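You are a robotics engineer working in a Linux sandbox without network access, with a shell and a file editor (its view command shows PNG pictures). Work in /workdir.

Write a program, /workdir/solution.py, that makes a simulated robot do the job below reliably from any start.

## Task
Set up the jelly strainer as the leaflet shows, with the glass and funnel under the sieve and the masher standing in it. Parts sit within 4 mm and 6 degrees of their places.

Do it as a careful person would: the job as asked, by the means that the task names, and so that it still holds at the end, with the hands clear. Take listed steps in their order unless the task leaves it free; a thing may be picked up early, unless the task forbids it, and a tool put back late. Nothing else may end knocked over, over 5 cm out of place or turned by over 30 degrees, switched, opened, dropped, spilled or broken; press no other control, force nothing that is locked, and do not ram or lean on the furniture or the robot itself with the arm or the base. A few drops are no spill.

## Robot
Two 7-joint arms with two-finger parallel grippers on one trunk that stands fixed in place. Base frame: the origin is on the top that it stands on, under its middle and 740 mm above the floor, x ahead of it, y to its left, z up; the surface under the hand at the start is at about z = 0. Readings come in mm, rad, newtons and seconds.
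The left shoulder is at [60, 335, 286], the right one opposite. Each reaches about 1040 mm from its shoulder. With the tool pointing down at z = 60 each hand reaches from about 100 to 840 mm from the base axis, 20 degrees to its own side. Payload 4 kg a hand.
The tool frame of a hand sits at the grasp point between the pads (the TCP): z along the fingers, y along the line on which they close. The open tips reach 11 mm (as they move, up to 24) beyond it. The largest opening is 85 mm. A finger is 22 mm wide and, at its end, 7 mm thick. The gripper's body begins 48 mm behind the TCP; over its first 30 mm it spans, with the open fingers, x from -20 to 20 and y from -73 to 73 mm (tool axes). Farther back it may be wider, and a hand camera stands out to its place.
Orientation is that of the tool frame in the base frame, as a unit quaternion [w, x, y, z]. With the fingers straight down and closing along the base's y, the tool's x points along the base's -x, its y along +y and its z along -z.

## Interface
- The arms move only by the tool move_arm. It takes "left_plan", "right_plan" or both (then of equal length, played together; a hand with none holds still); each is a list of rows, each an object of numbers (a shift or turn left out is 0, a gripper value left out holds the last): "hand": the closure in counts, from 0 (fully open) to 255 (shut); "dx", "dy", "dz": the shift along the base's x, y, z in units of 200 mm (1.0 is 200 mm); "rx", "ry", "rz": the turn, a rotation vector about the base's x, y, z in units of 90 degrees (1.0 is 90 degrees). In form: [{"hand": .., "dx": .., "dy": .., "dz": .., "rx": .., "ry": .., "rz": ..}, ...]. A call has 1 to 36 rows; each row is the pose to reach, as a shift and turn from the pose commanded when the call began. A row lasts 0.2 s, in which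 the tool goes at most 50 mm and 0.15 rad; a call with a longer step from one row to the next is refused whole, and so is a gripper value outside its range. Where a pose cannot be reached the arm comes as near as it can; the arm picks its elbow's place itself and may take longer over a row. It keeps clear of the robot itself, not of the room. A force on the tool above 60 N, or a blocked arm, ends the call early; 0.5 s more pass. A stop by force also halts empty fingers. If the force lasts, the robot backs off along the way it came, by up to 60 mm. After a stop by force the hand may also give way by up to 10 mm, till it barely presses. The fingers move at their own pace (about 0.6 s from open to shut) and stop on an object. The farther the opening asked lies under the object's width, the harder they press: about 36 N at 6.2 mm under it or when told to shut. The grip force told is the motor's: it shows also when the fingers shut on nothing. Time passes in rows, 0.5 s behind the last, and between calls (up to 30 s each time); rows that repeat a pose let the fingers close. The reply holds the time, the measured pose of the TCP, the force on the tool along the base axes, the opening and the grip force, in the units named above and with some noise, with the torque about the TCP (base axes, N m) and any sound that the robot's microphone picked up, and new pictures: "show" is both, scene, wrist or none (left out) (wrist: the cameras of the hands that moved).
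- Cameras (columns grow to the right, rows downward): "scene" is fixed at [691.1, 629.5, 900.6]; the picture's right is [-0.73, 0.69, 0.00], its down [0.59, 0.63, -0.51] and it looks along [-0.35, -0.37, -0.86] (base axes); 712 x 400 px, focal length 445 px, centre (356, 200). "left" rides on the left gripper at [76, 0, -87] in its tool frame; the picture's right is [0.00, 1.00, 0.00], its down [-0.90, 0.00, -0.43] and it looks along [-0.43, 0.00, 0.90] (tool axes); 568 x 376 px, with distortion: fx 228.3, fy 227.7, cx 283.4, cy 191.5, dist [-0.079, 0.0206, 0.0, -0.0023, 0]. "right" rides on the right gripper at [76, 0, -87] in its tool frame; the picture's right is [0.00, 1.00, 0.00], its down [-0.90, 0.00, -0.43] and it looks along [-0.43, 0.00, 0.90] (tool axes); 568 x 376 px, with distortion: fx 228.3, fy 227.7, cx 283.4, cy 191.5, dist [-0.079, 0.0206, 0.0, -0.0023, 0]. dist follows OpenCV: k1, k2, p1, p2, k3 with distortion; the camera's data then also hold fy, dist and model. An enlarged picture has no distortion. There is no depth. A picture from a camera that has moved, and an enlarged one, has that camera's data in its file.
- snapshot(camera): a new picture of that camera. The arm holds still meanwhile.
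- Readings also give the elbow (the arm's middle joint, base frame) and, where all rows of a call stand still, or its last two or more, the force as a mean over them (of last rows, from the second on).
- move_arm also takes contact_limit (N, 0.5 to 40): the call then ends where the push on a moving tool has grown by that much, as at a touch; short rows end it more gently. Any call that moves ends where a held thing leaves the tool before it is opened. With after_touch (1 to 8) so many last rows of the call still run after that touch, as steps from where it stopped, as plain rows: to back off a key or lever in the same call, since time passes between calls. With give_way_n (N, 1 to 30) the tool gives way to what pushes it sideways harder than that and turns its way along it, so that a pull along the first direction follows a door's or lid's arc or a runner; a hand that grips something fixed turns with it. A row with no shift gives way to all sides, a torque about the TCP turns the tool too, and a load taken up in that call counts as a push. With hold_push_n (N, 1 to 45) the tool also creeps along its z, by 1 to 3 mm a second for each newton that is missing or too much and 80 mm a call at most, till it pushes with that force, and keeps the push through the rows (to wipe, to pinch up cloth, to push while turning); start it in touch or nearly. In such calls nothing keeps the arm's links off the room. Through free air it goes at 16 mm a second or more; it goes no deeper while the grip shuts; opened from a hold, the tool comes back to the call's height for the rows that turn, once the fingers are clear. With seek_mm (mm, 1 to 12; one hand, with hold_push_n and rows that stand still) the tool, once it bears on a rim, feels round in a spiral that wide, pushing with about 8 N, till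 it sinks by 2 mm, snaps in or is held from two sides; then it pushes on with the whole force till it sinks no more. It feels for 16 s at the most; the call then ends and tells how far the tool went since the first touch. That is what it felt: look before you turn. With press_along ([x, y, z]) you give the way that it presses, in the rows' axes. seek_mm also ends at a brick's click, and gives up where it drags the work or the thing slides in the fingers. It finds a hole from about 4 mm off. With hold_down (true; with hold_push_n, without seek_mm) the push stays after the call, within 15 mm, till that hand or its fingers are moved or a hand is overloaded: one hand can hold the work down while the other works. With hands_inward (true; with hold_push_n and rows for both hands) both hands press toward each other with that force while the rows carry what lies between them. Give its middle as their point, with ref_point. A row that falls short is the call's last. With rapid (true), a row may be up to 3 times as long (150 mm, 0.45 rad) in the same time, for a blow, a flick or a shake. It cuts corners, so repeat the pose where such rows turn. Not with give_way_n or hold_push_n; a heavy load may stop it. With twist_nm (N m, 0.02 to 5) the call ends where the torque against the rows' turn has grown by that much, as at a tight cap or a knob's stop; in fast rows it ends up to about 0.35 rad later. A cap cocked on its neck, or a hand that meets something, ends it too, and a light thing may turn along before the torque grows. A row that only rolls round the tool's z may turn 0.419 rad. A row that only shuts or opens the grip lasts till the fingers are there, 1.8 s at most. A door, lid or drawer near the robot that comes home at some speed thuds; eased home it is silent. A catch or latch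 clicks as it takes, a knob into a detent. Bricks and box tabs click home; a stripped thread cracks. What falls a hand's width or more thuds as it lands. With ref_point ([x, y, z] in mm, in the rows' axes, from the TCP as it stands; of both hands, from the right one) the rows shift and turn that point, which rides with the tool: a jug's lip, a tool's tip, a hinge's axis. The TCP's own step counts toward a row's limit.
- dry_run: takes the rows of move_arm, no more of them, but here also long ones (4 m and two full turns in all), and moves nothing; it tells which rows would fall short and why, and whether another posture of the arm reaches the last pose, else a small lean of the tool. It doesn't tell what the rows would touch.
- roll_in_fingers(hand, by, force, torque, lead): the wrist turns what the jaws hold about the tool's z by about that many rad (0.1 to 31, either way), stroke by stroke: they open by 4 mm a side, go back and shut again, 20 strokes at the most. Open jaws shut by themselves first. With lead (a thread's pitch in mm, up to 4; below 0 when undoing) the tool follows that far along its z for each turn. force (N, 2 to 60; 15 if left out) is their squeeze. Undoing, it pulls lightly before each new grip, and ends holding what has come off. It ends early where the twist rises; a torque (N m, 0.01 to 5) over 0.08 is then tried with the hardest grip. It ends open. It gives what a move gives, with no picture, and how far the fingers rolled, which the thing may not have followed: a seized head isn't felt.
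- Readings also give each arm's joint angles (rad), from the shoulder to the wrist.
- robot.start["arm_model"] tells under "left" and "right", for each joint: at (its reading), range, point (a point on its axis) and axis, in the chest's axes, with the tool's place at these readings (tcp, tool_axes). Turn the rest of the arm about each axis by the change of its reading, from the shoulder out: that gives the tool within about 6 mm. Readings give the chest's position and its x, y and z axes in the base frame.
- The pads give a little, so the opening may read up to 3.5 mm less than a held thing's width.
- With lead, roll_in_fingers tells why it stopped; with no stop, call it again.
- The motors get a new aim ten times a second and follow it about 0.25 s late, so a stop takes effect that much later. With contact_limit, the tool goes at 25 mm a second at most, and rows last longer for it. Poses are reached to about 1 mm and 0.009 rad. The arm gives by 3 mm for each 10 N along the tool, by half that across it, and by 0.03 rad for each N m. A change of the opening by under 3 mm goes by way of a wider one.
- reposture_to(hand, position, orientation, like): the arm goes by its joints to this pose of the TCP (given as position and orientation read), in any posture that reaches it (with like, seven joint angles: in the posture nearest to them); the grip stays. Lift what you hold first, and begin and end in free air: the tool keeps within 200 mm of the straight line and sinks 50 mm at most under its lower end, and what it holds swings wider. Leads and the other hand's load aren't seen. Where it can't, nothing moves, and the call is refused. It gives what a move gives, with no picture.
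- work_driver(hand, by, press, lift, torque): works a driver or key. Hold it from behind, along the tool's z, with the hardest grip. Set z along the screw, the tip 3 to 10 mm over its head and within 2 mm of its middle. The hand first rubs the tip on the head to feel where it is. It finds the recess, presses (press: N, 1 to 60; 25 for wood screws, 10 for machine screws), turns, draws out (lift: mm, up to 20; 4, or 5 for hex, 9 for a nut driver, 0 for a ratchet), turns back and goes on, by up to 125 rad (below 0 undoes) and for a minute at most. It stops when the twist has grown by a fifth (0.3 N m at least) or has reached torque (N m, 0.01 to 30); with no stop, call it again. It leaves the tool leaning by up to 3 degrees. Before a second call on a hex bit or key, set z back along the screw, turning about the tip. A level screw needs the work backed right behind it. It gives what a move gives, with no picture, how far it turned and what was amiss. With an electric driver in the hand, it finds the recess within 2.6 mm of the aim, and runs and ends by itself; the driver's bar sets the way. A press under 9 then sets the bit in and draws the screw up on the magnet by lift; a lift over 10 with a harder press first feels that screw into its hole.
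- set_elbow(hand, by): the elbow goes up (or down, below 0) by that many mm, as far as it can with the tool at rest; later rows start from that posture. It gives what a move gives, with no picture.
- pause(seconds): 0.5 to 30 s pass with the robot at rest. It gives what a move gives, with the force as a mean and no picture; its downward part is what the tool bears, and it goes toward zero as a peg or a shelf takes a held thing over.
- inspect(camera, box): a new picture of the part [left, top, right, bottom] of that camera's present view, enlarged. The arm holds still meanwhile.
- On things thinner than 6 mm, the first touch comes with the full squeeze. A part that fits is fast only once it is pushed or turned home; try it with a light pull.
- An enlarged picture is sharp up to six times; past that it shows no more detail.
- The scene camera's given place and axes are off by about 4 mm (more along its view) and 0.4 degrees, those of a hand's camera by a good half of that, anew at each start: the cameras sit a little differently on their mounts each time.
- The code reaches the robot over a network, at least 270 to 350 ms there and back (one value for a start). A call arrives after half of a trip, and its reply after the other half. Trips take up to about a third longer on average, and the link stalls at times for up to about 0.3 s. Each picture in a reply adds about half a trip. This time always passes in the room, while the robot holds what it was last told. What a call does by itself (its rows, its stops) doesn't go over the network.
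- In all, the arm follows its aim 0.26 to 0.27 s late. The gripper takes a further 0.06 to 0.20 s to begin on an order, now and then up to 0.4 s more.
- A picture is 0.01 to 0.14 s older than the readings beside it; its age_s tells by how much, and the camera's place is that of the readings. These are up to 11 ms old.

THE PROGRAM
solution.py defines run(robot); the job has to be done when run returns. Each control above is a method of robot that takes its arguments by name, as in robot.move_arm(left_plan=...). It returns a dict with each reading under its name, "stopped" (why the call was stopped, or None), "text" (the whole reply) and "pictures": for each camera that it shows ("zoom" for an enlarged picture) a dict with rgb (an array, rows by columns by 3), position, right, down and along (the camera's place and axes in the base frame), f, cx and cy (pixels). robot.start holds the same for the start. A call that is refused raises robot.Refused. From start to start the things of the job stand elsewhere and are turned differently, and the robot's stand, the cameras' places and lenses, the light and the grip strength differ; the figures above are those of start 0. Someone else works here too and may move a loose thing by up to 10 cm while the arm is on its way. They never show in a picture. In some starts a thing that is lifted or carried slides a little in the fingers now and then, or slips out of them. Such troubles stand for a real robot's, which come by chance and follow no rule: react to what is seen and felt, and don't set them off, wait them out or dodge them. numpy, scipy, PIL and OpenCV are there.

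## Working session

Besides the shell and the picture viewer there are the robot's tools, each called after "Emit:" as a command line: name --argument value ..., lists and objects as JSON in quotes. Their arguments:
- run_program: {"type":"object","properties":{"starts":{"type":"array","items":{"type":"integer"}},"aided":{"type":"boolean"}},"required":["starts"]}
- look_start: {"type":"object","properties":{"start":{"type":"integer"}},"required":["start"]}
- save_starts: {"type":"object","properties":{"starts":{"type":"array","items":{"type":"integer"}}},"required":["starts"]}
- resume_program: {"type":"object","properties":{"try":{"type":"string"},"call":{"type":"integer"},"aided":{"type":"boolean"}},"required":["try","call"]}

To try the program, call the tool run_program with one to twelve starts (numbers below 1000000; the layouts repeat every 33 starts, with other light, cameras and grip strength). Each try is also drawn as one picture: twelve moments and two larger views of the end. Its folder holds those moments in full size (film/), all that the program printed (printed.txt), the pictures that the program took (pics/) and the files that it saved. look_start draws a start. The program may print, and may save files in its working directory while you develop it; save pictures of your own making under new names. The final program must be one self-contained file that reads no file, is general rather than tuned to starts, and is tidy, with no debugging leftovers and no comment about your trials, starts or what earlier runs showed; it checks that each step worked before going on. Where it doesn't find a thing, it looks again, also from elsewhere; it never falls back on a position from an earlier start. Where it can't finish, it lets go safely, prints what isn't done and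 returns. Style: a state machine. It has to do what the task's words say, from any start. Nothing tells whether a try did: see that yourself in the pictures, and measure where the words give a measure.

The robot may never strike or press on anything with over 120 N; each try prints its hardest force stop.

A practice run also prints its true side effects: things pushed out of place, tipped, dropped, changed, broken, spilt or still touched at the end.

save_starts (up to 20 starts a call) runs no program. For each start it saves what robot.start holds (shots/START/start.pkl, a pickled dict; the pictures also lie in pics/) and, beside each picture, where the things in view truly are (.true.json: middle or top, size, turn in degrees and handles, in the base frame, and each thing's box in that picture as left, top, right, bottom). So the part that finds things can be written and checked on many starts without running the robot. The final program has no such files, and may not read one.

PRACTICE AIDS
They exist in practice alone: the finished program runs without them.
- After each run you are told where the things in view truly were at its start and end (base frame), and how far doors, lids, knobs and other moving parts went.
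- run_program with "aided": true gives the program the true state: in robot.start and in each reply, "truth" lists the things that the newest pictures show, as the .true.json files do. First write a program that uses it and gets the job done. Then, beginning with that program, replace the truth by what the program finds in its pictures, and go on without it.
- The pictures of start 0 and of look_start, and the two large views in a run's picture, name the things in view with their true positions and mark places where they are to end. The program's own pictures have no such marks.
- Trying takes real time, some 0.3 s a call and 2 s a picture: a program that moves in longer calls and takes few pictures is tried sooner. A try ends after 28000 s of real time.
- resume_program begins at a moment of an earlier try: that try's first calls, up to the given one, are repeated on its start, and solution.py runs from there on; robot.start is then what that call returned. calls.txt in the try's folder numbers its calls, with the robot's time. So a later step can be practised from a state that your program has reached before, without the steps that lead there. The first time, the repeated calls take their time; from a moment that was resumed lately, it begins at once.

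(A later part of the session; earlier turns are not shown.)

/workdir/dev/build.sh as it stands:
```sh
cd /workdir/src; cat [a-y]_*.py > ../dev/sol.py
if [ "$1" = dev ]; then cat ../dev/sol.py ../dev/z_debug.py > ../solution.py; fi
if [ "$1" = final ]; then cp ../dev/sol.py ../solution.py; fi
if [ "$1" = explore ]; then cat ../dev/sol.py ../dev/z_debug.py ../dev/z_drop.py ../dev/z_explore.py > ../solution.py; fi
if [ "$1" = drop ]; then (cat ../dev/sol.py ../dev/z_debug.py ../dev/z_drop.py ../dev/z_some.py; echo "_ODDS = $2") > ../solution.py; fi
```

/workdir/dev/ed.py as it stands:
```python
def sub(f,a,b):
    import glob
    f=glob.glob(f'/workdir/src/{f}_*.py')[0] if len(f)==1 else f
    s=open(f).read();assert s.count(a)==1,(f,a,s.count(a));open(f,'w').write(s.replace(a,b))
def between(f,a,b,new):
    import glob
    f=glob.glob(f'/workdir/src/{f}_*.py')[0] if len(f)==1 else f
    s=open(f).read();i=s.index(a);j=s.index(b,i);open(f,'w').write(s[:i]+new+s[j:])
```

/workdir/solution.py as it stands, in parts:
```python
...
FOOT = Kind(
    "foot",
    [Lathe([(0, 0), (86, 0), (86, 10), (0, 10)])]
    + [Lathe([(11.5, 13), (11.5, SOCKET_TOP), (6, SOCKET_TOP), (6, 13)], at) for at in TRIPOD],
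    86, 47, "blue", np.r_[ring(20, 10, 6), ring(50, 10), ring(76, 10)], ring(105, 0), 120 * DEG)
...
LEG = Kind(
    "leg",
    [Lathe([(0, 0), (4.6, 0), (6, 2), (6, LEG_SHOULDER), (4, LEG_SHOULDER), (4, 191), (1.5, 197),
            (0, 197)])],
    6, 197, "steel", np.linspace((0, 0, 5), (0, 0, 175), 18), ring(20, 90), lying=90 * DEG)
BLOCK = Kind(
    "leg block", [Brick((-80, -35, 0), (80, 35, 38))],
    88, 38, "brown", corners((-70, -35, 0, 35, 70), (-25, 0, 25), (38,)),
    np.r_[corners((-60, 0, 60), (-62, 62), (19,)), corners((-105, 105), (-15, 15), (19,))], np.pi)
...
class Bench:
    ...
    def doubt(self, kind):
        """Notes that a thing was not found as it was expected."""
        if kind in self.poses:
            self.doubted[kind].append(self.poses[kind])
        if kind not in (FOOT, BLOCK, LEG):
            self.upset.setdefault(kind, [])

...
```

```bash
cd /workdir; cat src/i_job.py
```

```text
# ---------------------------------------------------------------- the job

class State(Enum):
    SURVEY = auto()
    CALIBRATE = auto()
    EXAMINE = auto()
    CHOOSE = auto()
    APPROACH = auto()
    GRASP = auto()
    CARRY = auto()
    INSERT = auto()
    RELEASE = auto()
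    CHECK = auto()
    AUDIT = auto()
    LAY_DOWN = auto()
    SHOVE = auto()
    RECOVER = auto()
    PUT_BACK = auto()
    FINISH = auto()
    DONE = auto()


GOOD_MATCH, SURE_MATCH = 0.38, 0.46  # shares of an outline that lie on edges
ROD_MATCH = 0.58                     # of a lying slender part, half of which fits any straight edge
PATIENCE = 12                        # setbacks in one step


class Job:
    """The state machine. Each state is a method that returns the next state."""

    def __init__(self, robot):
        self.robot, self.bench = robot, Bench()
        self.team = Team(robot, self.bench)
        self.first_views = [arm.view(arm.lens) for arm in self.team.arms]
        self.team.enlist(self.first_views)
        self.arm = self.team.arms[0]     # the one at work
        self.grip = GRIPS[GLASS][0]      # how it takes the part
        self.plan = None                 # the ways that it has to do so
        self.hold = None                 # the frame that its tool is to have in the part's
        self.origin = None               # where the part was taken from
        self.hitches = 0                 # the setbacks since it was taken
        self.clearing = None             # where it is to be put down, if it cannot go straight to its seat
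        self.errands = []                # the step, if any, whose part is in the way and is to be put aside
        self.audited = True              # whether the stand was looked over since a part was last taken
        self.record = defaultdict(list)  # the setbacks in each step

    @property
    def step(self):
        return next((step for step in self.errands + STEPS if step not in self.bench.built), None)

    @property
    def setbacks(self):
        return self.record[self.step]

    @property
    def misses(self):
        return sum(isinstance(setback, Stuck) for setback in self.setbacks)

    def run(self):
        state = State.SURVEY
        while state is not State.DONE:
            try:
                state = getattr(self, state.name.lower())()
            except (Setback, self.robot.Refused) as setback:
                print(f"{state.name.lower()}: {setback}")
                self.setbacks.append(setback)
                state = {State.PUT_BACK: State.FINISH, State.FINISH: State.DONE}.get(
                    state, State.RECOVER if len(self.setbacks) < PATIENCE else State.PUT_BACK)

    def next_step(self):
        if not self.step:
            return State.FINISH if self.audited else State.AUDIT
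        return State.EXAMINE if self.step.kind in self.bench.upset else State.CHOOSE

    # ------------------------------------------------------------ the states

    def survey(self):
        """Looks over the table from both sides and finds the things on it."""
        bench, team = self.bench, self.team
        views = [] if bench.poses else list(self.first_views)
        for arm in sorted(team.free, key=lambda one: one.pose[1] * one.outward):
            aside = 60 * (len(self.setbacks) % 3)
            for pose in ((450, arm.outward * (220 + aside), 400, np.pi, 25 * DEG, 0),
                         (230 + aside, arm.outward * 130, 380, np.pi, 0, 0), arm.rests[0]):
                with suppress(Setback):
                    team.travel(arm, [np.array(pose, float)], detour=False)
                    views.append(arm.look())
        survey = Survey(views or [arm.look() for arm in team.arms])
        missing = bench.take_stock(survey, [arm.chain.column()[0] for arm in team.arms], self.arm.load)
        if not bench.built:
            team.enlist(self.first_views + views)
        pressing = [kind for kind in missing if kind not in bench.upset or kind is self.step.kind]
        for kind in pressing:
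            bench.doubt(kind)
        if pressing:
            raise Lost("not found: " + ", ".join(kind.name for kind in pressing))
        if self.arm.load:
            return State.CARRY
        if not bench.built:
            return State.CALIBRATE
        return self.next_step() if self.audited else State.AUDIT

    def calibrate(self):
        """Finds out how each hand's camera sits on its mount, from three views of the bare foot."""
        poses = self.bench.poses
        for arm in self.team.free:
            if arm.calibrated:
                continue
            self.arm, views, guesses = arm, [], []
            self.team.park(self.team.other(arm), [poses[FOOT]])
            for before_camera in ((0, 0, 310), (60, -15, 205), (-60, -15, 205)):
                if self.team.face(arm, poses[FOOT][:3, 3] + 30 * UP, before_camera, [view.yaw for view in views]):
                    views.append(arm.look(place(poses[FOOT], FOOT.hull(14))))
                    guesses.append(self.locate(FOOT, views[-1], (10, 10, 5, 0, 0, 0.03 if guesses else 0.6)))
                    poses[FOOT] = upright(*np.mean(guesses, axis=0)[:2, 3], 0, yaw_of(guesses[-1]))
            if len(views) > 1:
                mount, foot, miss = calibrate(views, arm.mount, guesses)
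                if miss > 0.7:
                    raise Lost("the views of the foot do not agree")
                arm.mount, arm.calibrated, poses[FOOT] = mount, True, foot
        return self.next_step()

    def examine(self):
        """Looks from two sides at a part that may have fallen or may sit askew."""
        bench, step, kind = self.bench, self.step, self.step.kind
        guess = bench.next_part(kind)
        around = place(guess, kind.middle) + ring(max(kind.radius, 0.6 * kind.height) + 20, 0)
        lengthwise = [yaw_of(ground_under(kind, guess)) + turn for turn in (0, np.pi) if toppled(guess)]
        views = list(islice(self.views_of(np.r_[place(guess, kind.hull(15)), around], 260, 12 * DEG, lengthwise), 2))
        fit = fit_fallen(views, kind, guess, bench.fixtures())
        part = self.accept(kind, fit, ROD_MATCH if kind.slender and toppled(fit.pose) else GOOD_MATCH)
        if not bench.sits_right(step, part):
            return State.CHOOSE
        bench.tick_off(step, part)
        return self.next_step()

    def choose(self):
        """Chooses the arm and the grip for the next part, or what has to make room for it."""
        bench, step, due = self.bench, self.step, not self.errands
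        part = bench.next_part(step.kind)
        self.plan = self.team.assign(step, part, self.arm, due)
        if due:
            in_the_way = bench.loose_near(step, place(bench.poses[FOOT], np.linspace(0 * UP, HOOP_SEAT, 9)), 70)
            in_the_way += [] if self.plan else bench.loose_near(step, place(part, step.kind.skin), 45)
            self.errands = [other for other in in_the_way if len(self.record[other]) < 3][:1]
            if self.errands:
                return self.next_step()
        if self.plan:
            return State.APPROACH
        if step.kind in bench.upset and self.team.wedged(step, part):
            return State.SHOVE
        bench.doubt(step.kind)
        raise Lost(f"the {step.kind.name} seems to be out of reach")

    def approach(self):
        """Brings the hand over the part, and measures it from there."""
        step, team, part = self.step, self.team, self.bench.poses[self.step.kind]
        tools, seat = self.plan.tools, self.plan.seat
        self.arm, self.grip, self.clearing = self.plan.arm, self.plan.grip, None if seat.depth else seat
        team.tried[self.arm, step].append([tool_pose(tool) for tool in tools])
        team.park(team.other(self.arm), [part, seat.pose])
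        goals = [self.over(part, tool, 30) for tool in tools]
        cramped = self.arm.chain.strain(np.array(goals), [-8], hand_balls(FULL_OPENING), team.obstacles(self.arm))
        if toppled(part) or np.isinf(cramped[0]):
            self.arm.set_opening(self.grip.opening)
        chosen = team.travel(self.arm, goals, goals[0][2] - tools[0][2, 3])
        self.hold = np.linalg.inv(part) @ tools[chosen]
        self.arm.rest()
        if abs(yaw_of(np.linalg.inv(part) @ self.sight_part(7))) > 20 * DEG:
            self.bench.upset.setdefault(step.kind, [])
            raise Setback(f"the {step.kind.name} is turned otherwise than it seemed")
        return State.GRASP

    def grasp(self):
        """Lowers the open fingers round the part, shuts them and lifts it free."""
        arm, step = self.arm, self.step
        part = self.bench.poses[step.kind]
        start, height = self.over(part, part @ self.hold, 6), (part @ self.hold)[2, 3]
        arm.glide([raised(start, 20), start], opening=self.grip.opening)
        arm.settle(start)
        arm.shift((0, 0, height - start[2]), pace=5, contact_limit=4)
        if arm.pose[2] > height + 4:
            raise Lost(f"the fingers touched something on their way round the {step.kind.name}")
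        self.origin = self.sight_part(2)
        arm.settle(tool_pose(self.origin @ self.hold))
        arm.set_opening(0)
        self.audited, self.hitches = False, 0
        self.expect_hold()
        arm.load, arm.held = step.kind, np.linalg.inv(arm.tool) @ self.bench.poses.pop(step.kind)
        trouble = arm.shift(step.lift(self.origin) * UP, pace=10)
        self.expect_hold()
        if trouble:
            raise Setback(trouble)
        return State.CARRY

    def carry(self):
        """Brings the part over its seat, or over the clearing."""
        self.bring(self.clearing or self.bench.seat(self.step))
        return State.LAY_DOWN if self.clearing else State.INSERT

    def insert(self):
        """Measures the part in the fingers and the stand under it, and lowers it until it bears."""
        self.sight_load(self.side_views() if self.misses % 3 else [])
        self.sight_stand()
        self.lower(self.bench.seat(self.step), 2.5)
        return State.RELEASE

    def release(self):
        """Lets go and draws the hand up."""
        self.let_go(0)
        return State.CHECK

    def check(self):
        """Measures where the part has come to sit."""
        step, bench = self.step, self.bench
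        part = self.sight_seated(step, self.arm.look(place(bench.seat(step).pose, step.kind.hull(10))), SURE_MATCH)
        if part is None or not bench.sits_right(step, part):
            bench.reopen(step)
            raise Lost(f"the {step.kind.name} does not seem to sit right")
        bench.tick_off(step, part)
        return self.next_step()

    def audit(self):
        """Looks at the stand from the sides until each part fitted so far, or what it bears, is seen to sit right."""
        bench, unseen = self.bench, list(self.bench.built)
        top = max(step.seat[2] + step.kind.height for step in unseen)
        for view in self.views_of(place(bench.poses[FOOT], np.r_[ring(92, 0), ring(75, top)]), 320, -18 * DEG):
            with suppress(Lost):
                self.accept(FOOT, best_of(self.fit_stand(view, 3, whole) for whole in (True, False)))
                unseen = [step for step in unseen if self.sight_seated(step, view, GOOD_MATCH) is None]
                self.audited = True
            if not unseen:
                return self.next_step()
        if not self.audited:
            raise Lost("the stand is not in sight")
        bearers = {step.bearer for step in bench.built if step not in unseen}
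        unseen = [step for step in unseen if step.kind not in bearers]
        if not unseen:
            return self.next_step()
        for step in unseen:
            bench.reopen(step)
        raise Lost("no longer seen in place: " + ", ".join(step.kind.name for step in unseen))

    def lay_down(self):
        """Puts the part down in the clearing."""
        self.set_down(self.clearing, 45)
        self.bench.upset.setdefault(self.step.kind, [])
        raise Lost(f"the {self.step.kind.name} had to be put down for now")

    def shove(self):
        """Pushes a part that no grip can reach to where it has more room."""
        kind, team = self.step.kind, self.team
        push = team.shove(self.step)
        if not push:
            self.bench.doubt(kind)
            raise Lost(f"the {kind.name} is out of reach")
        self.arm, start, stroke = push
        team.park(team.other(self.arm), [self.bench.poses[kind]])
        self.arm.set_opening(1)
        team.travel(self.arm, [raised(start, CARRY_HEIGHT)], CARRY_HEIGHT)
        if not self.arm.glide([start], pace=5, contact_limit=4):
            self.arm.shift(stroke, pace=5, contact_limit=6)
            self.arm.shift(-8 * unit(stroke), pace=5)
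        self.arm.shift(CARRY_HEIGHT * UP, pace=20)
        self.audited = False
        raise Lost(f"the {kind.name} had to be pushed to where it can be gripped")

    def recover(self):
        """Backs off after a setback and decides where to go on."""
        arm, step, lost = self.arm, self.step, isinstance(self.setbacks[-1], Lost)
        if arm.load and self.holds():
            arm.shift((0, 0, np.clip(420 - arm.pose[2], 0, 40)), pace=10)
            self.hitches += 1
            if self.hitches % 4 == 0:
                seats = (seat for seat in self.team.spare_seats(step.kind) if len(self.hovers(seat)))
                self.clearing = next(seats, self.clearing)
            return State.SURVEY if lost else State.CARRY
        if arm.load:
            self.bench.upset[step.kind] = [self.bench.seat(step).pose, self.origin]
            arm.load, lost = None, True
        self.back_off()
        self.errands = []
        return State.EXAMINE if self.next_step() is State.EXAMINE and not lost else State.SURVEY

    def put_back(self):
        """Sets down a part that cannot be fitted, where it came from."""
        if self.arm.load and self.holds():
            seat = own_seat(self.arm.load, self.origin, self.step.lift(self.origin))
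            self.bring(seat)
            self.set_down(seat, 0)
        self.back_off()
        return State.FINISH

    def finish(self):
        """Draws the hands clear, and tells what is not done."""
        undone = [step.kind.name for step in STEPS if step not in self.bench.built]
        print("Not in place: " + ", ".join(undone) if undone else "The strainer is set up.")
        self.team.park(self.arm, [self.bench.poses.get(FOOT, frame())])
        return State.DONE

    # ------------------------------------------------------------ moves within the states

    def over(self, part, tool, clear):
        """The tool's pose, raised until the finger tips are clear of the part's top."""
        top = place(part, self.step.kind.skin)[:, 2].max()
        return raised(tool_pose(tool), max(top + clear + tip_reach(self.grip.opening) - tool[2, 3], 0))

    def hovers(self, seat):
        """The best poses of the tool that have the held part over the seat."""
        arm, balls = self.arm, hand_balls(self.grip.opening)
        poses, costs = self.team.hovers(arm, arm.pose[None], seat, arm.held, balls, self.team.obstacles(arm))
        return cheapest(poses, costs[0], 8)

    def bring(self, seat):
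        arm, team = self.arm, self.team
        team.park(team.other(arm), [arm.tool, seat.pose])
        team.travel(arm, self.hovers(seat), seat.depth + HOVER)
        arm.rest()

    def set_down(self, seat, back):
        with suppress(Stuck):
            self.sight_load()
        self.lower(seat, 25)
        self.let_go(back)

    def lower(self, seat, within):
        """Lowers the part until it bears, which has to be within so much of the seat.

        A short part that lands on a rim is felt in; one that keeps landing there is aimed a little aside.
        """
        arm = self.arm
        poses = seat.puttings(arm.tool, arm.held)
        if not len(poses):
            raise Setback(f"the {seat.kind.name} has turned too far in the fingers")
        seated = poses[abs(wrap(poses[:, 3:] - arm.pose[3:])).sum(1).argmin()]
        entry = raised(seated, seat.depth + 3)
        if self.misses > 1:
            entry[:3] += PLAY * heading(self.misses * 135 * DEG)
        if not arm.glide([raised(entry, max(arm.pose[2] - entry[2] - 4, 3)), entry], pace=5, contact_limit=5):
            arm.settle(entry)
            arm.shift((0, 0, -seat.depth - 5), pace=4, contact_limit=10)
            on_rim = seat.depth and arm.pose[2] > seated[2] + within and self.holds()
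            if on_rim and seat.kind is not LEG and arm.feel_down() > 1.5:
                arm.shift((0, 0, seated[2] - arm.pose[2] - 2), pace=4, contact_limit=10)
        self.expect_hold()
        if arm.pose[2] > seated[2] + within:
            raise Stuck(f"the {seat.kind.name} stopped {arm.pose[2] - seated[2]:.0f} mm short of its seat")

    def let_go(self, back):
        """Opens the fingers, and draws them back by so much along themselves and then up."""
        arm, step = self.arm, self.step
        part = self.bench.poses[step.kind] = arm.tool @ arm.held
        arm.set_opening(self.grip.opening)
        arm.load, drawn = None, arm.aim @ frame(-back * UP)
        arm.glide([tool_pose(drawn), self.over(part, drawn, 20)], pace=20)
        arm.set_opening(FULL_OPENING)

    def back_off(self):
        arm = self.arm
        arm.set_opening(max(arm.opening, self.grip.opening))
        arm.shift((0, 0, np.clip(280 - arm.pose[2], 0, 80)), pace=20)
        arm.set_opening(FULL_OPENING)

    # ------------------------------------------------------------ looking and feeling

    def holds(self):
        least, most = self.grip.widths
        return least < self.arm.opening < most

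    def expect_hold(self):
        if not self.holds():
            raise Lost(f"the fingers, {self.arm.opening:.0f} mm apart, do not hold the {self.step.kind.name}")

    def views_of(self, points, distance, pitch, shunned=()):
        """Enlarged views of the points, one after the other from different sides."""
        team, middle, shunned = self.team, frame(points.mean(0)), list(shunned)
        for self.arm in sorted(team.free, key=lambda arm: abs(gap(middle, frame(arm.chain.shoulder)) - 380)):
            team.park(team.other(self.arm), [middle])
            for aside in (50, -50):
                with suppress(Setback):
                    if team.face(self.arm, middle[:3, 3], (aside, -30, distance), shunned, pitch):
                        shunned.append(self.arm.pose[3])
                        yield self.arm.look(points)

    def accept(self, kind, fit, bar=GOOD_MATCH):
        if fit.match < bar:
            self.bench.doubt(kind)
            raise Lost(f"the {kind.name} is not where it was")
        self.bench.poses[kind] = fit.pose
        return fit.pose

    def locate(self, kind, view, spread, others=()):
        """Measures a thing near where it was last seen."""
        guess = self.bench.poses[kind]
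        pivot = frame(place(guess, kind.middle)) if toppled(guess) else guess
        return self.accept(kind, fit_outline([view], kind.pieces, guess, spread, pivot, others))

    def sight_part(self, spread):
        """Measures the part that is to be taken."""
        kind = self.step.kind
        guess = self.bench.poses[kind]
        view = self.arm.look(place(guess, kind.hull(2 * spread + 6)))
        lean = 0.01 * (kind is LEG and not toppled(guess))
        turn = spread / max(kind.height, kind.radius) if toppled(guess) else spread * kind.period / 24
        return self.locate(kind, view, (spread, spread, 0, lean, lean, turn), self.bench.fixtures())

    def sight_load(self, side_views=()):
        """Measures how the part sits in the fingers."""
        arm = self.arm
        self.expect_hold()
        guess = arm.tool @ arm.held
        hull = place(guess, arm.load.hull(10))
        fit = fit_held([arm.look(np.r_[hull, hull - 20 * UP]), *side_views], arm.load, guess)
        if fit.match < GOOD_MATCH:
            raise Stuck(f"the {arm.load.name} cannot be made out in the fingers")
        arm.held = np.linalg.inv(arm.tool) @ fit.pose

    def side_views(self):
        """The other hand's view of the held part along the pads' axis, lined up on the stand; if it gets one."""
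        arm, team, foot = self.arm, self.team, self.bench.poses[FOOT]
        helper, views = team.other(arm), []
        points = np.r_[place(arm.tool @ arm.held, arm.load.hull(15)), place(foot, FOOT.hull(5))]
        with suppress(Setback):
            shunned = arm.pose[3] + np.array([0, np.pi])
            if helper in team.ready and team.face(helper, points.mean(0), (0, -30, 330), shunned, -18 * DEG):
                view = helper.look(points)
                stand = self.fit_stand(view, 3, whole=True)
                view.camera = frame((foot - stand.pose)[:3, 3]) @ view.camera
                views += [view] if stand.match > GOOD_MATCH else []
        team.park(helper, [arm.tool, foot])
        return views

    def fit_stand(self, view, spread, whole):
        """The fit of the whole stand, or of what its parts leave in sight of the foot."""
        arm, foot, built = self.arm, self.bench.poses[FOOT], self.bench.built_pieces()
        hiding = ([] if whole else [(built, foot)]) + ([(arm.load.pieces, arm.tool @ arm.held)] if arm.load else [])
        pieces = FOOT.pieces + (built if whole else [])
        return fit_outline([view], pieces, foot, (spread, spread, 0, 0, 0, spread / 100), others=hiding)

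    def sight_stand(self):
        """Measures the stand under the held part, unless that hides it."""
        step, foot = self.step, self.bench.poses[FOOT]
        view = self.arm.look(place(foot, np.r_[FOOT.hull(5), ring(75, step.seat[2] + step.depth)]))
        fit = self.fit_stand(view, 2, whole=step.kind is not LEG)
        if fit.points > 40:
            self.accept(FOOT, fit)

    def sight_seated(self, step, view, bar):
        """The pose of a step's part, if the view shows it at its seat; or None."""
        spread = (2, 2, 2, 0.02, 0.02, 0.02 * bool(step.kind.period))
        fit = fit_outline([view], step.kind.pieces, self.bench.seat(step).pose, spread,
                          others=self.bench.fixtures(but=step))
        return fit.pose if fit.match > bar and self.bench.sits_right(step, fit.pose, 6) else None


def run(robot):
    Job(robot).run()
```

```bash
cd /workdir; cat src/f_find.py; sed -n 1,40p dev/mock.py
```

```text
# ---------------------------------------------------------------- finding things on the table

# Lower and upper bounds of redness, blueness and brightness, counted from the table's own.
TINTS = {
    "table": ((-0.06, -0.1, -0.7), (0.07, 0.07, 0.5)),
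    "blue": ((-9, 0.33, -9), (-0.24, 9, 9)),
    "red": ((0.45, -9, -9), (9, 9, 9)),
    "white": ((-0.3, 0.07, -0.2), (-0.06, 0.33, 9)),
    "steel": ((-0.3, 0.05, -1.2), (0.01, 0.36, 9)),
    "grey": ((-0.27, 0.16, -1.5), (-0.08, 0.4, 0.2)),
    "beech": ((0.032, -0.26, -9), (0.22, -0.02, 9)),
    "brown": ((0.068, -0.2, -9), (0.3, 0.11, 0.0)),
    "paper": ((-0.17, 0.0, -9), (-0.035, 0.22, 0.1)),
    "yellow": ((-0.2, -9, -9), (0.15, -0.27, 9)),
}
# Shade and warm light redden the table too; for the woods, so much of all three counts as redness.
REDNESS = {"beech": (1, 0, 0.125), "brown": (1, 0.9, 0)}
CELL = 5.0
TABLE = table_grid(np.arange(-220, 900, CELL), np.arange(-900, 900, CELL))


def peak(values):
    return np.unravel_index(values.argmax(), values.shape)


def tinted(colours, tint):
    low, high = np.array(TINTS[tint], np.float32)
    if tint in REDNESS:
        colours = np.dstack([colours @ np.array(REDNESS[tint], np.float32), colours[..., 1:]])
    inside = np.minimum(colours - low, high - colours) / np.array([0.04, 0.04, 0.2], np.float32)
    return np.clip(inside + 0.5, 0, 1).prod(-1)


class Survey:
    """What a set of wide views tells about where things stand."""

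    def __init__(self, views):
        self.views, self.layers = views, {}

    def layer(self, tint, height):
        """For each place at this height: the share of the views that show the tint there."""
        if (tint, height) not in self.layers:
            votes, voters = 0.0, 0.2
            for view in self.views:
                pixels = view.project(TABLE + height * UP)
                seen = view.sample(view.unhidden, pixels)
                votes = votes + seen * view.sample(tinted(view.colour - view.table_colour, tint), pixels)
                voters = voters + seen
            self.layers[tint, height] = votes / voters
        return self.layers[tint, height]

    def wood(self, share):
        """Where so many of the views show the table top, without specks and small gaps."""
        cells = cv2.morphologyEx(np.uint8(self.layer("table", 0) > share), cv2.MORPH_OPEN, np.ones((5, 5)))
        return cv2.morphologyEx(cells, cv2.MORPH_CLOSE, np.ones((21, 21)))

    @cached_property
    def inland(self):
        """How far each place lies inside the hull of the robot's stand and the table top round it."""
        stand = np.uint8((abs(TABLE[..., 0] - 20) < 40) & (abs(TABLE[..., 1]) < 380))
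        stretches = cv2.findContours(self.wood(0.3) | stand, cv2.RETR_EXTERNAL, cv2.CHAIN_APPROX_SIMPLE)[0]
        top = cv2.fillConvexPoly(stand, cv2.convexHull(max(stretches, key=cv2.contourArea)), 1)
        return CELL * cv2.distanceTransform(top, cv2.DIST_L2, 3)

    @property
    def bare(self):
        """How far the bare table top reaches round each place."""
        return np.minimum(CELL * cv2.distanceTransform(self.wood(0.4), cv2.DIST_L2, 3), self.inland - 40)

    def clutter(self, taken):
        """Low solids for the wide patches of the table that are neither bare nor taken."""
        untaken = clearance(taken, TABLE[:, :, None], 0) > 15
        cells = np.uint8(untaken & (self.layer("table", 0) < 0.3) & (self.inland > 20))
        cells = cv2.morphologyEx(cells, cv2.MORPH_OPEN, np.ones((2, 2)))
        cells = cv2.morphologyEx(cells, cv2.MORPH_CLOSE, np.ones((15, 15))) * untaken
        radii = CELL * cv2.distanceTransform(cells, cv2.DIST_L2, 3) * (np.linalg.norm(TABLE, axis=-1) < 850)
        while radii.max() > 60:
            centre, radius = TABLE[peak(radii)], radii.max()
            radii[np.linalg.norm(TABLE - centre, axis=-1) < radius] = 0
            yield Slab(frame(centre), 100, radius=radius)

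    def share(self, tint, points):
        return np.mean([np.roll(self.layer(tint, 20 * round(z / 20)), (-round(x / CELL), -round(y / CELL)), (0, 1))
                        for x, y, z in points], axis=0)

    def candidates(self, kind, taken, count, lying=False):
        """The places, outside the taken ones, where the colours look most like this kind."""
        def likeness(stance, points):
            share = self.share(kind.tint, place(stance, points))
            return 0.6 * share - 0.4 * self.share("table", place(stance, points)) if lying else share

        body, *sides = kind.on_its_side() if lying else (kind.body, kind.around)
        period = np.pi if lying else kind.period
        yaws = np.arange(0, period, 7.5 * DEG) if period >= np.pi else [0.0]
        stances = [upright(0, 0, height, yaw) for yaw in yaws for height in ((0, 15) if lying else (0,))]
        scores = np.array([likeness(stance, body) - np.max([likeness(stance, side) for side in sides], axis=0)
                           for stance in stances])
        possible = np.linalg.norm(TABLE, axis=-1) < 820 if kind is LEAFLET else self.inland > 0.7 * kind.radius
        best = scores.max(0) * possible
        room = clearance(taken, TABLE[:, :, None] + (40 if lying else 5) * UP, 0)
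        best[room < np.clip(kind.radius - 10, 5, 20)] = 0
        for _ in range(count):
            cell = peak(best)
            if best[cell] < 0.15:
                break
            pose = frame(TABLE[cell]) @ stances[scores[:, cell[0], cell[1]].argmax()]
            yield pose @ kind.resting(kind.lying) if lying else pose, best[cell]
            best[np.linalg.norm(TABLE - TABLE[cell], axis=-1) < 60] = 0

    def nearest_views(self, kind, guess):
        """The three views that show a thing best."""
        def merit(view):
            seen = view.sample(view.unhidden, view.project(place(guess, kind.body))[None]).mean()
            return seen ** 2 / np.linalg.norm(view.camera[:3, 3] - guess[:3, 3])

        return sorted(self.views, key=merit)[-3:]

    def confirm(self, kind, guess):
        """The mean of an upright outline's fits in the views that show the place best."""
        shift, turn = 6 + kind.radius / 25, 24 / kind.radius if kind.period >= np.pi else kind.period / 3.4
        fits = [fit_outline([view], kind.pieces, guess, (shift, shift, 0, 0, 0, turn))
                for view in self.nearest_views(kind, guess)]
        fits = sorted((fit for fit in fits if fit.points), key=lambda fit: fit.match * np.sqrt(fit.points))
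        if not fits:
            return Fit(guess)
        match = np.average([fit.match for fit in fits], weights=[fit.points for fit in fits])
        return Fit(fits[-1].pose, match, fits[-1].points)

    def fits(self, kind, taken, known, hints, others, count):
        """Fits at the known and the likely places, and how well the colour speaks for each.

        If hints is None the thing stands on the table; else it may be at a hint, or lie at one of count places.
        """
        guesses = [] if kind is LEG else list(self.candidates(kind, taken, 8 if kind is LEAFLET else 3))
        guesses = [(pose, 0.5) for pose in known] + guesses
        if hints is None:
            return [(self.confirm(kind, guess), colour) for guess, colour in guesses]
        guesses = guesses[:3] + [(hint, 0.5) for hint in hints]
        if kind.lying:
            guesses += self.candidates(kind, taken, count, lying=True)
        return [(fit_fallen(self.nearest_views(kind, guess), kind, guess, others), colour)
                for guess, colour in guesses]

    def find(self, kind, taken, known, doubted, hints, others):
        """The likeliest pose of this kind, or None.

        Each doubt about a place halves its rating, and so does each 300 mm from the nearest hint.
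        """
        best, best_rating = None, 0.01
        for fit, colour in self.fits(kind, taken, known, hints, others, min(3 + len(doubted), 7)):
            doubts = sum(np.linalg.norm(place(fit.pose - pose, kind.middle)) < max(kind.height / 3, 30)
                         for pose in doubted)
            astray = min((gap(fit.pose, hint) for hint in hints or []), default=0)
            rating = colour * fit.match ** 2 / 2 ** (doubts + astray / 300)
            if rating > best_rating:
                best, best_rating = fit.pose, rating
        return best

    def wall(self, outward):
        """How far to this side the table meets a wall; infinite if none is in sight."""
        strip = table_grid(np.arange(120, 480, CELL), outward * np.arange(200, 1200, CELL))
        seen = warm = wood = np.zeros(strip.shape[:2], bool)
        for view in self.views:
            pixels = view.project(strip)
            shown = view.sample(view.unhidden - view.glare.max(-1), pixels) > 0.5
            colour = view.sample(view.colour, pixels) - view.table_colour
            seen, warm = seen | shown, warm | shown & (colour[..., 0] + 0.1 * colour[..., 2].clip(0) > -0.045)
            wood = wood | shown & (tinted(colour, "table") > 0.5)
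        seen, warm, wood = (cells.sum(0).reshape(-1, 4).mean(1) * CELL for cells in (seen, warm, wood))
        bands = np.flatnonzero(seen >= 60)
        last_warm, last_wood = (bands[some[bands] > 0.1 * seen[bands]].max(initial=-1) for some in (warm, wood))
        return 200 + 4 * CELL * (min(last_wood, last_warm) + 1) if (bands > last_warm).sum() >= 8 else np.inf
from tools import *
import sol,sys,io,contextlib
class Refused(Exception):pass
class Fake:
    Refused=Refused
    def __init__(s,n):
        s.start=d=start(n);ch=frame(d["chest position"], np.array(d["chest axes"]).T)
        s.c={h:Chain(d['arm_model'][h],ch) for h in('left','right')};s.q={h:np.array(d[h+'_joint angles']) for h in s.c};s.T={h:toolof(d,h) for h in s.c};s.w={h:85. for h in s.c};s.t=0;s.elb=0
        s.M={h:np.linalg.inv(s.T[h])@camera_frame(d['pictures'][h]) for h in s.c};s.minslack=9;s.minroom=99
    def rep(s,text=''):
        r=dict(stopped=None,text=text)
        for h in s.c:
            x,y,z,w=Rotation.from_matrix(s.T[h][:3,:3]).as_quat()
            r.update({h+'_position':s.T[h][:3,3].copy(),h+'_orientation':[w,x,y,z],h+'_joint angles':s.q[h],h+'_gripper_width':s.w[h],h+'_contact_force':[0,0,0]})
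        return r
    def move_arm(s,**k):
        h='left' if 'left_plan' in k else 'right';T0=s.T[h];text='';s.t+=.9
        for r in k[h+'_plan']:
            T=frame(T0[:3,3]+200*np.array([r['dx'],r['dy'],r['dz']]),Rotation.from_rotvec(np.pi/2*np.array([r['rx'],r['ry'],r['rz']])).as_matrix()@T0[:3,:3])
            assert np.linalg.norm(T[:3,3]-s.T[h][:3,3])<=50 and Rotation.from_matrix(T[:3,:3]@s.T[h][:3,:3].T).magnitude()<=.15
            q,sl=s.c[h].converge(s.q[h][None],tool_pose(T)[None],3);s.q[h]=q[0];s.T[h]=T;s.t+=.2
            s.minslack=min(s.minslack,sl[0])
            if sl[0]<0:text='out of reach';print('OOR',q[0],tool_pose(T))
            if 'hand' in r: s.w[h]=85*(1-r['hand']/255) if r['hand']<255 else np.mean(s.job.grip.widths)
        return s.rep(text)
    def pause(s,**k): s.t+=.9;return s.rep()
    def set_elbow(s,hand,by):
        q=s.c[hand].posture(tool_pose(s.T[hand])[None])[0][0];s.q[hand]=s.q[hand]+wrap(q-s.q[hand]);s.t+=3;s.elb+=1;return s.rep()
    def reposture_to(s,hand,position,orientation,like):
        s.q[hand]=np.array(like);s.T[hand]=frame(position,Rotation.from_quat(np.roll(orientation,-1)).as_matrix());s.t+=8;s.elb+=1;return s.rep()
    def snapshot(s,camera,box=None):
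        C=s.T[camera]@s.M[camera];p=dict(s.start['pictures'][camera],position=C[:3,3],right=C[:3,0],down=C[:3,1],along=C[:3,2]);s.t+=.5
        return dict(pictures={camera:p,'zoom':p})
    inspect=snapshot
WALL={1:790,2:790,3:400,4:590,7:750,10:890,11:840,12:790,13:590,15:790,16:790,19:690,20:990,21:640,24:690,26:690,32:690,8:690,23:590,27:690,29:690,30:640}
def trial(n,seed=0):
    T=layout(n);rng=np.random.default_rng(abs(seed)*100+n)
    if seed>0:
        for k in(GLASS,FUNNEL,HOOP,SIEVE,MASHER,FOOT):
            for _ in range(30):
```

```bash
cd /workdir/dev; python - <<'E'
from ed import *
sub('g','''        """Notes that a thing was not found as it was expected."""
''','''        """Notes that a thing was not found as it was expected. A leg is first looked for again in the block."""
''')
sub('g','''        if kind not in (FOOT, BLOCK, LEG):
''','''        if kind not in (FOOT, BLOCK) and (kind is not LEG or len(self.doubted[LEG]) > 2):
''')
E
sh build.sh final; awk 'length>120' ../solution.py; OMP_NUM_THREADS=1 timeout 300 python mock.py 5 0 7 2>&1 | tail -5; diff bak4/solution_final_run048.py ../solution.py; tail -3 ../solution.py
```

```text
0/5 r l l l l r r r t361 e9 cpu20 sl0.12 
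7/5 r r l l l l l r t367 e11 cpu27 sl0.07 
668c668
<         """Points that show its colour when it lies on its side, and points that do not."""
---
>         """Points that show its colour when it lies on its side, and points to its left and its right that do not."""
673c673,674
<         return place(pose, core), grid[(apart > 16) & (apart < 30)]
---
>         around = grid[(apart > 16) & (apart < 30)]
>         return place(pose, core), around[around[:, 1] > 0], around[around[:, 1] < 0]
715c716
<     6, 197, "white", np.linspace((0, 0, 5), (0, 0, 175), 18), ring(20, 90), lying=90 * DEG)
---
>     6, 197, "steel", np.linspace((0, 0, 5), (0, 0, 175), 18), ring(20, 90), lying=90 * DEG)
907a909
>     "steel": ((-0.3, 0.05, -1.2), (0.01, 0.36, 9)),
986c988,992
<         body, around = kind.on_its_side() if lying else (kind.body, kind.around)
---
>         def likeness(stance, points):
>             share = self.share(kind.tint, place(stance, points))
>             return 0.6 * share - 0.4 * self.share("table", place(stance, points)) if lying else share
> 
>         body, *sides = kind.on_its_side() if lying else (kind.body, kind.around)
990,991c996,997
<         scores = np.array([self.share(kind.tint, place(stance, body))
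<                            - self.share(kind.tint, place(stance, around)) for stance in stances])
---
>         scores = np.array([likeness(stance, body) - np.max([likeness(stance, side) for side in sides], axis=0)
>                            for stance in stances])
1023c1029
<     def fits(self, kind, taken, known, hints, others):
---
>     def fits(self, kind, taken, known, hints, others, count):
1026c1032
<         If hints is None the thing stands on the table; else it may be at a hint, or lie anywhere.
---
>         If hints is None the thing stands on the table; else it may be at a hint, or lie at one of count places.
1034c1040
<             guesses += self.candidates(kind, taken, 3, lying=True)
---
>             guesses += self.candidates(kind, taken, count, lying=True)
1039c1045,1048
<         """The likeliest pose of this kind, or None. Each doubt about a place halves its rating."""
---
>         """The likeliest pose of this kind, or None.
> 
>         Each doubt about a place halves its rating, and so does each 300 mm from the nearest hint.
>         """
1041,1043c1050,1054
<         for fit, colour in self.fits(kind, taken, known, hints, others):
<             doubts = sum(np.linalg.norm(place(fit.pose - pose, kind.middle)) < 30 for pose in doubted)
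<             rating = colour * fit.match ** 2 / 2 ** doubts
---
>         for fit, colour in self.fits(kind, taken, known, hints, others, min(3 + len(doubted), 7)):
>             doubts = sum(np.linalg.norm(place(fit.pose - pose, kind.middle)) < max(kind.height / 3, 30)
>                          for pose in doubted)
>             astray = min((gap(fit.pose, hint) for hint in hints or []), default=0)
>             rating = colour * fit.match ** 2 / 2 ** (doubts + astray / 300)
1209c1220
<         """Notes that a thing was not found as it was expected."""
---
>         """Notes that a thing was not found as it was expected. A leg is first looked for again in the block."""
1212c1223
<         if kind not in (FOOT, BLOCK, LEG):
---
>         if kind not in (FOOT, BLOCK) and (kind is not LEG or len(self.doubted[LEG]) > 2):
1592a1604
> ROD_MATCH = 0.58                     # of a lying slender part, half of which fits any straight edge
1698c1710,1711
<         part = self.accept(kind, fit_fallen(views, kind, guess, bench.fixtures()))
---
>         fit = fit_fallen(views, kind, guess, bench.fixtures())
>         part = self.accept(kind, fit, ROD_MATCH if kind.slender and toppled(fit.pose) else GOOD_MATCH)
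1757c1770
<         arm.shift(step.lift(self.origin) * UP, pace=10)
---
>         trouble = arm.shift(step.lift(self.origin) * UP, pace=10)
1758a1772,1773
>         if trouble:
>             raise Setback(trouble)
1950,1951c1965,1966
<     def accept(self, kind, fit):
<         if fit.match < GOOD_MATCH:
---
>     def accept(self, kind, fit, bar=GOOD_MATCH):
>         if fit.match < bar:

def run(robot):
    Job(robot).run()
```

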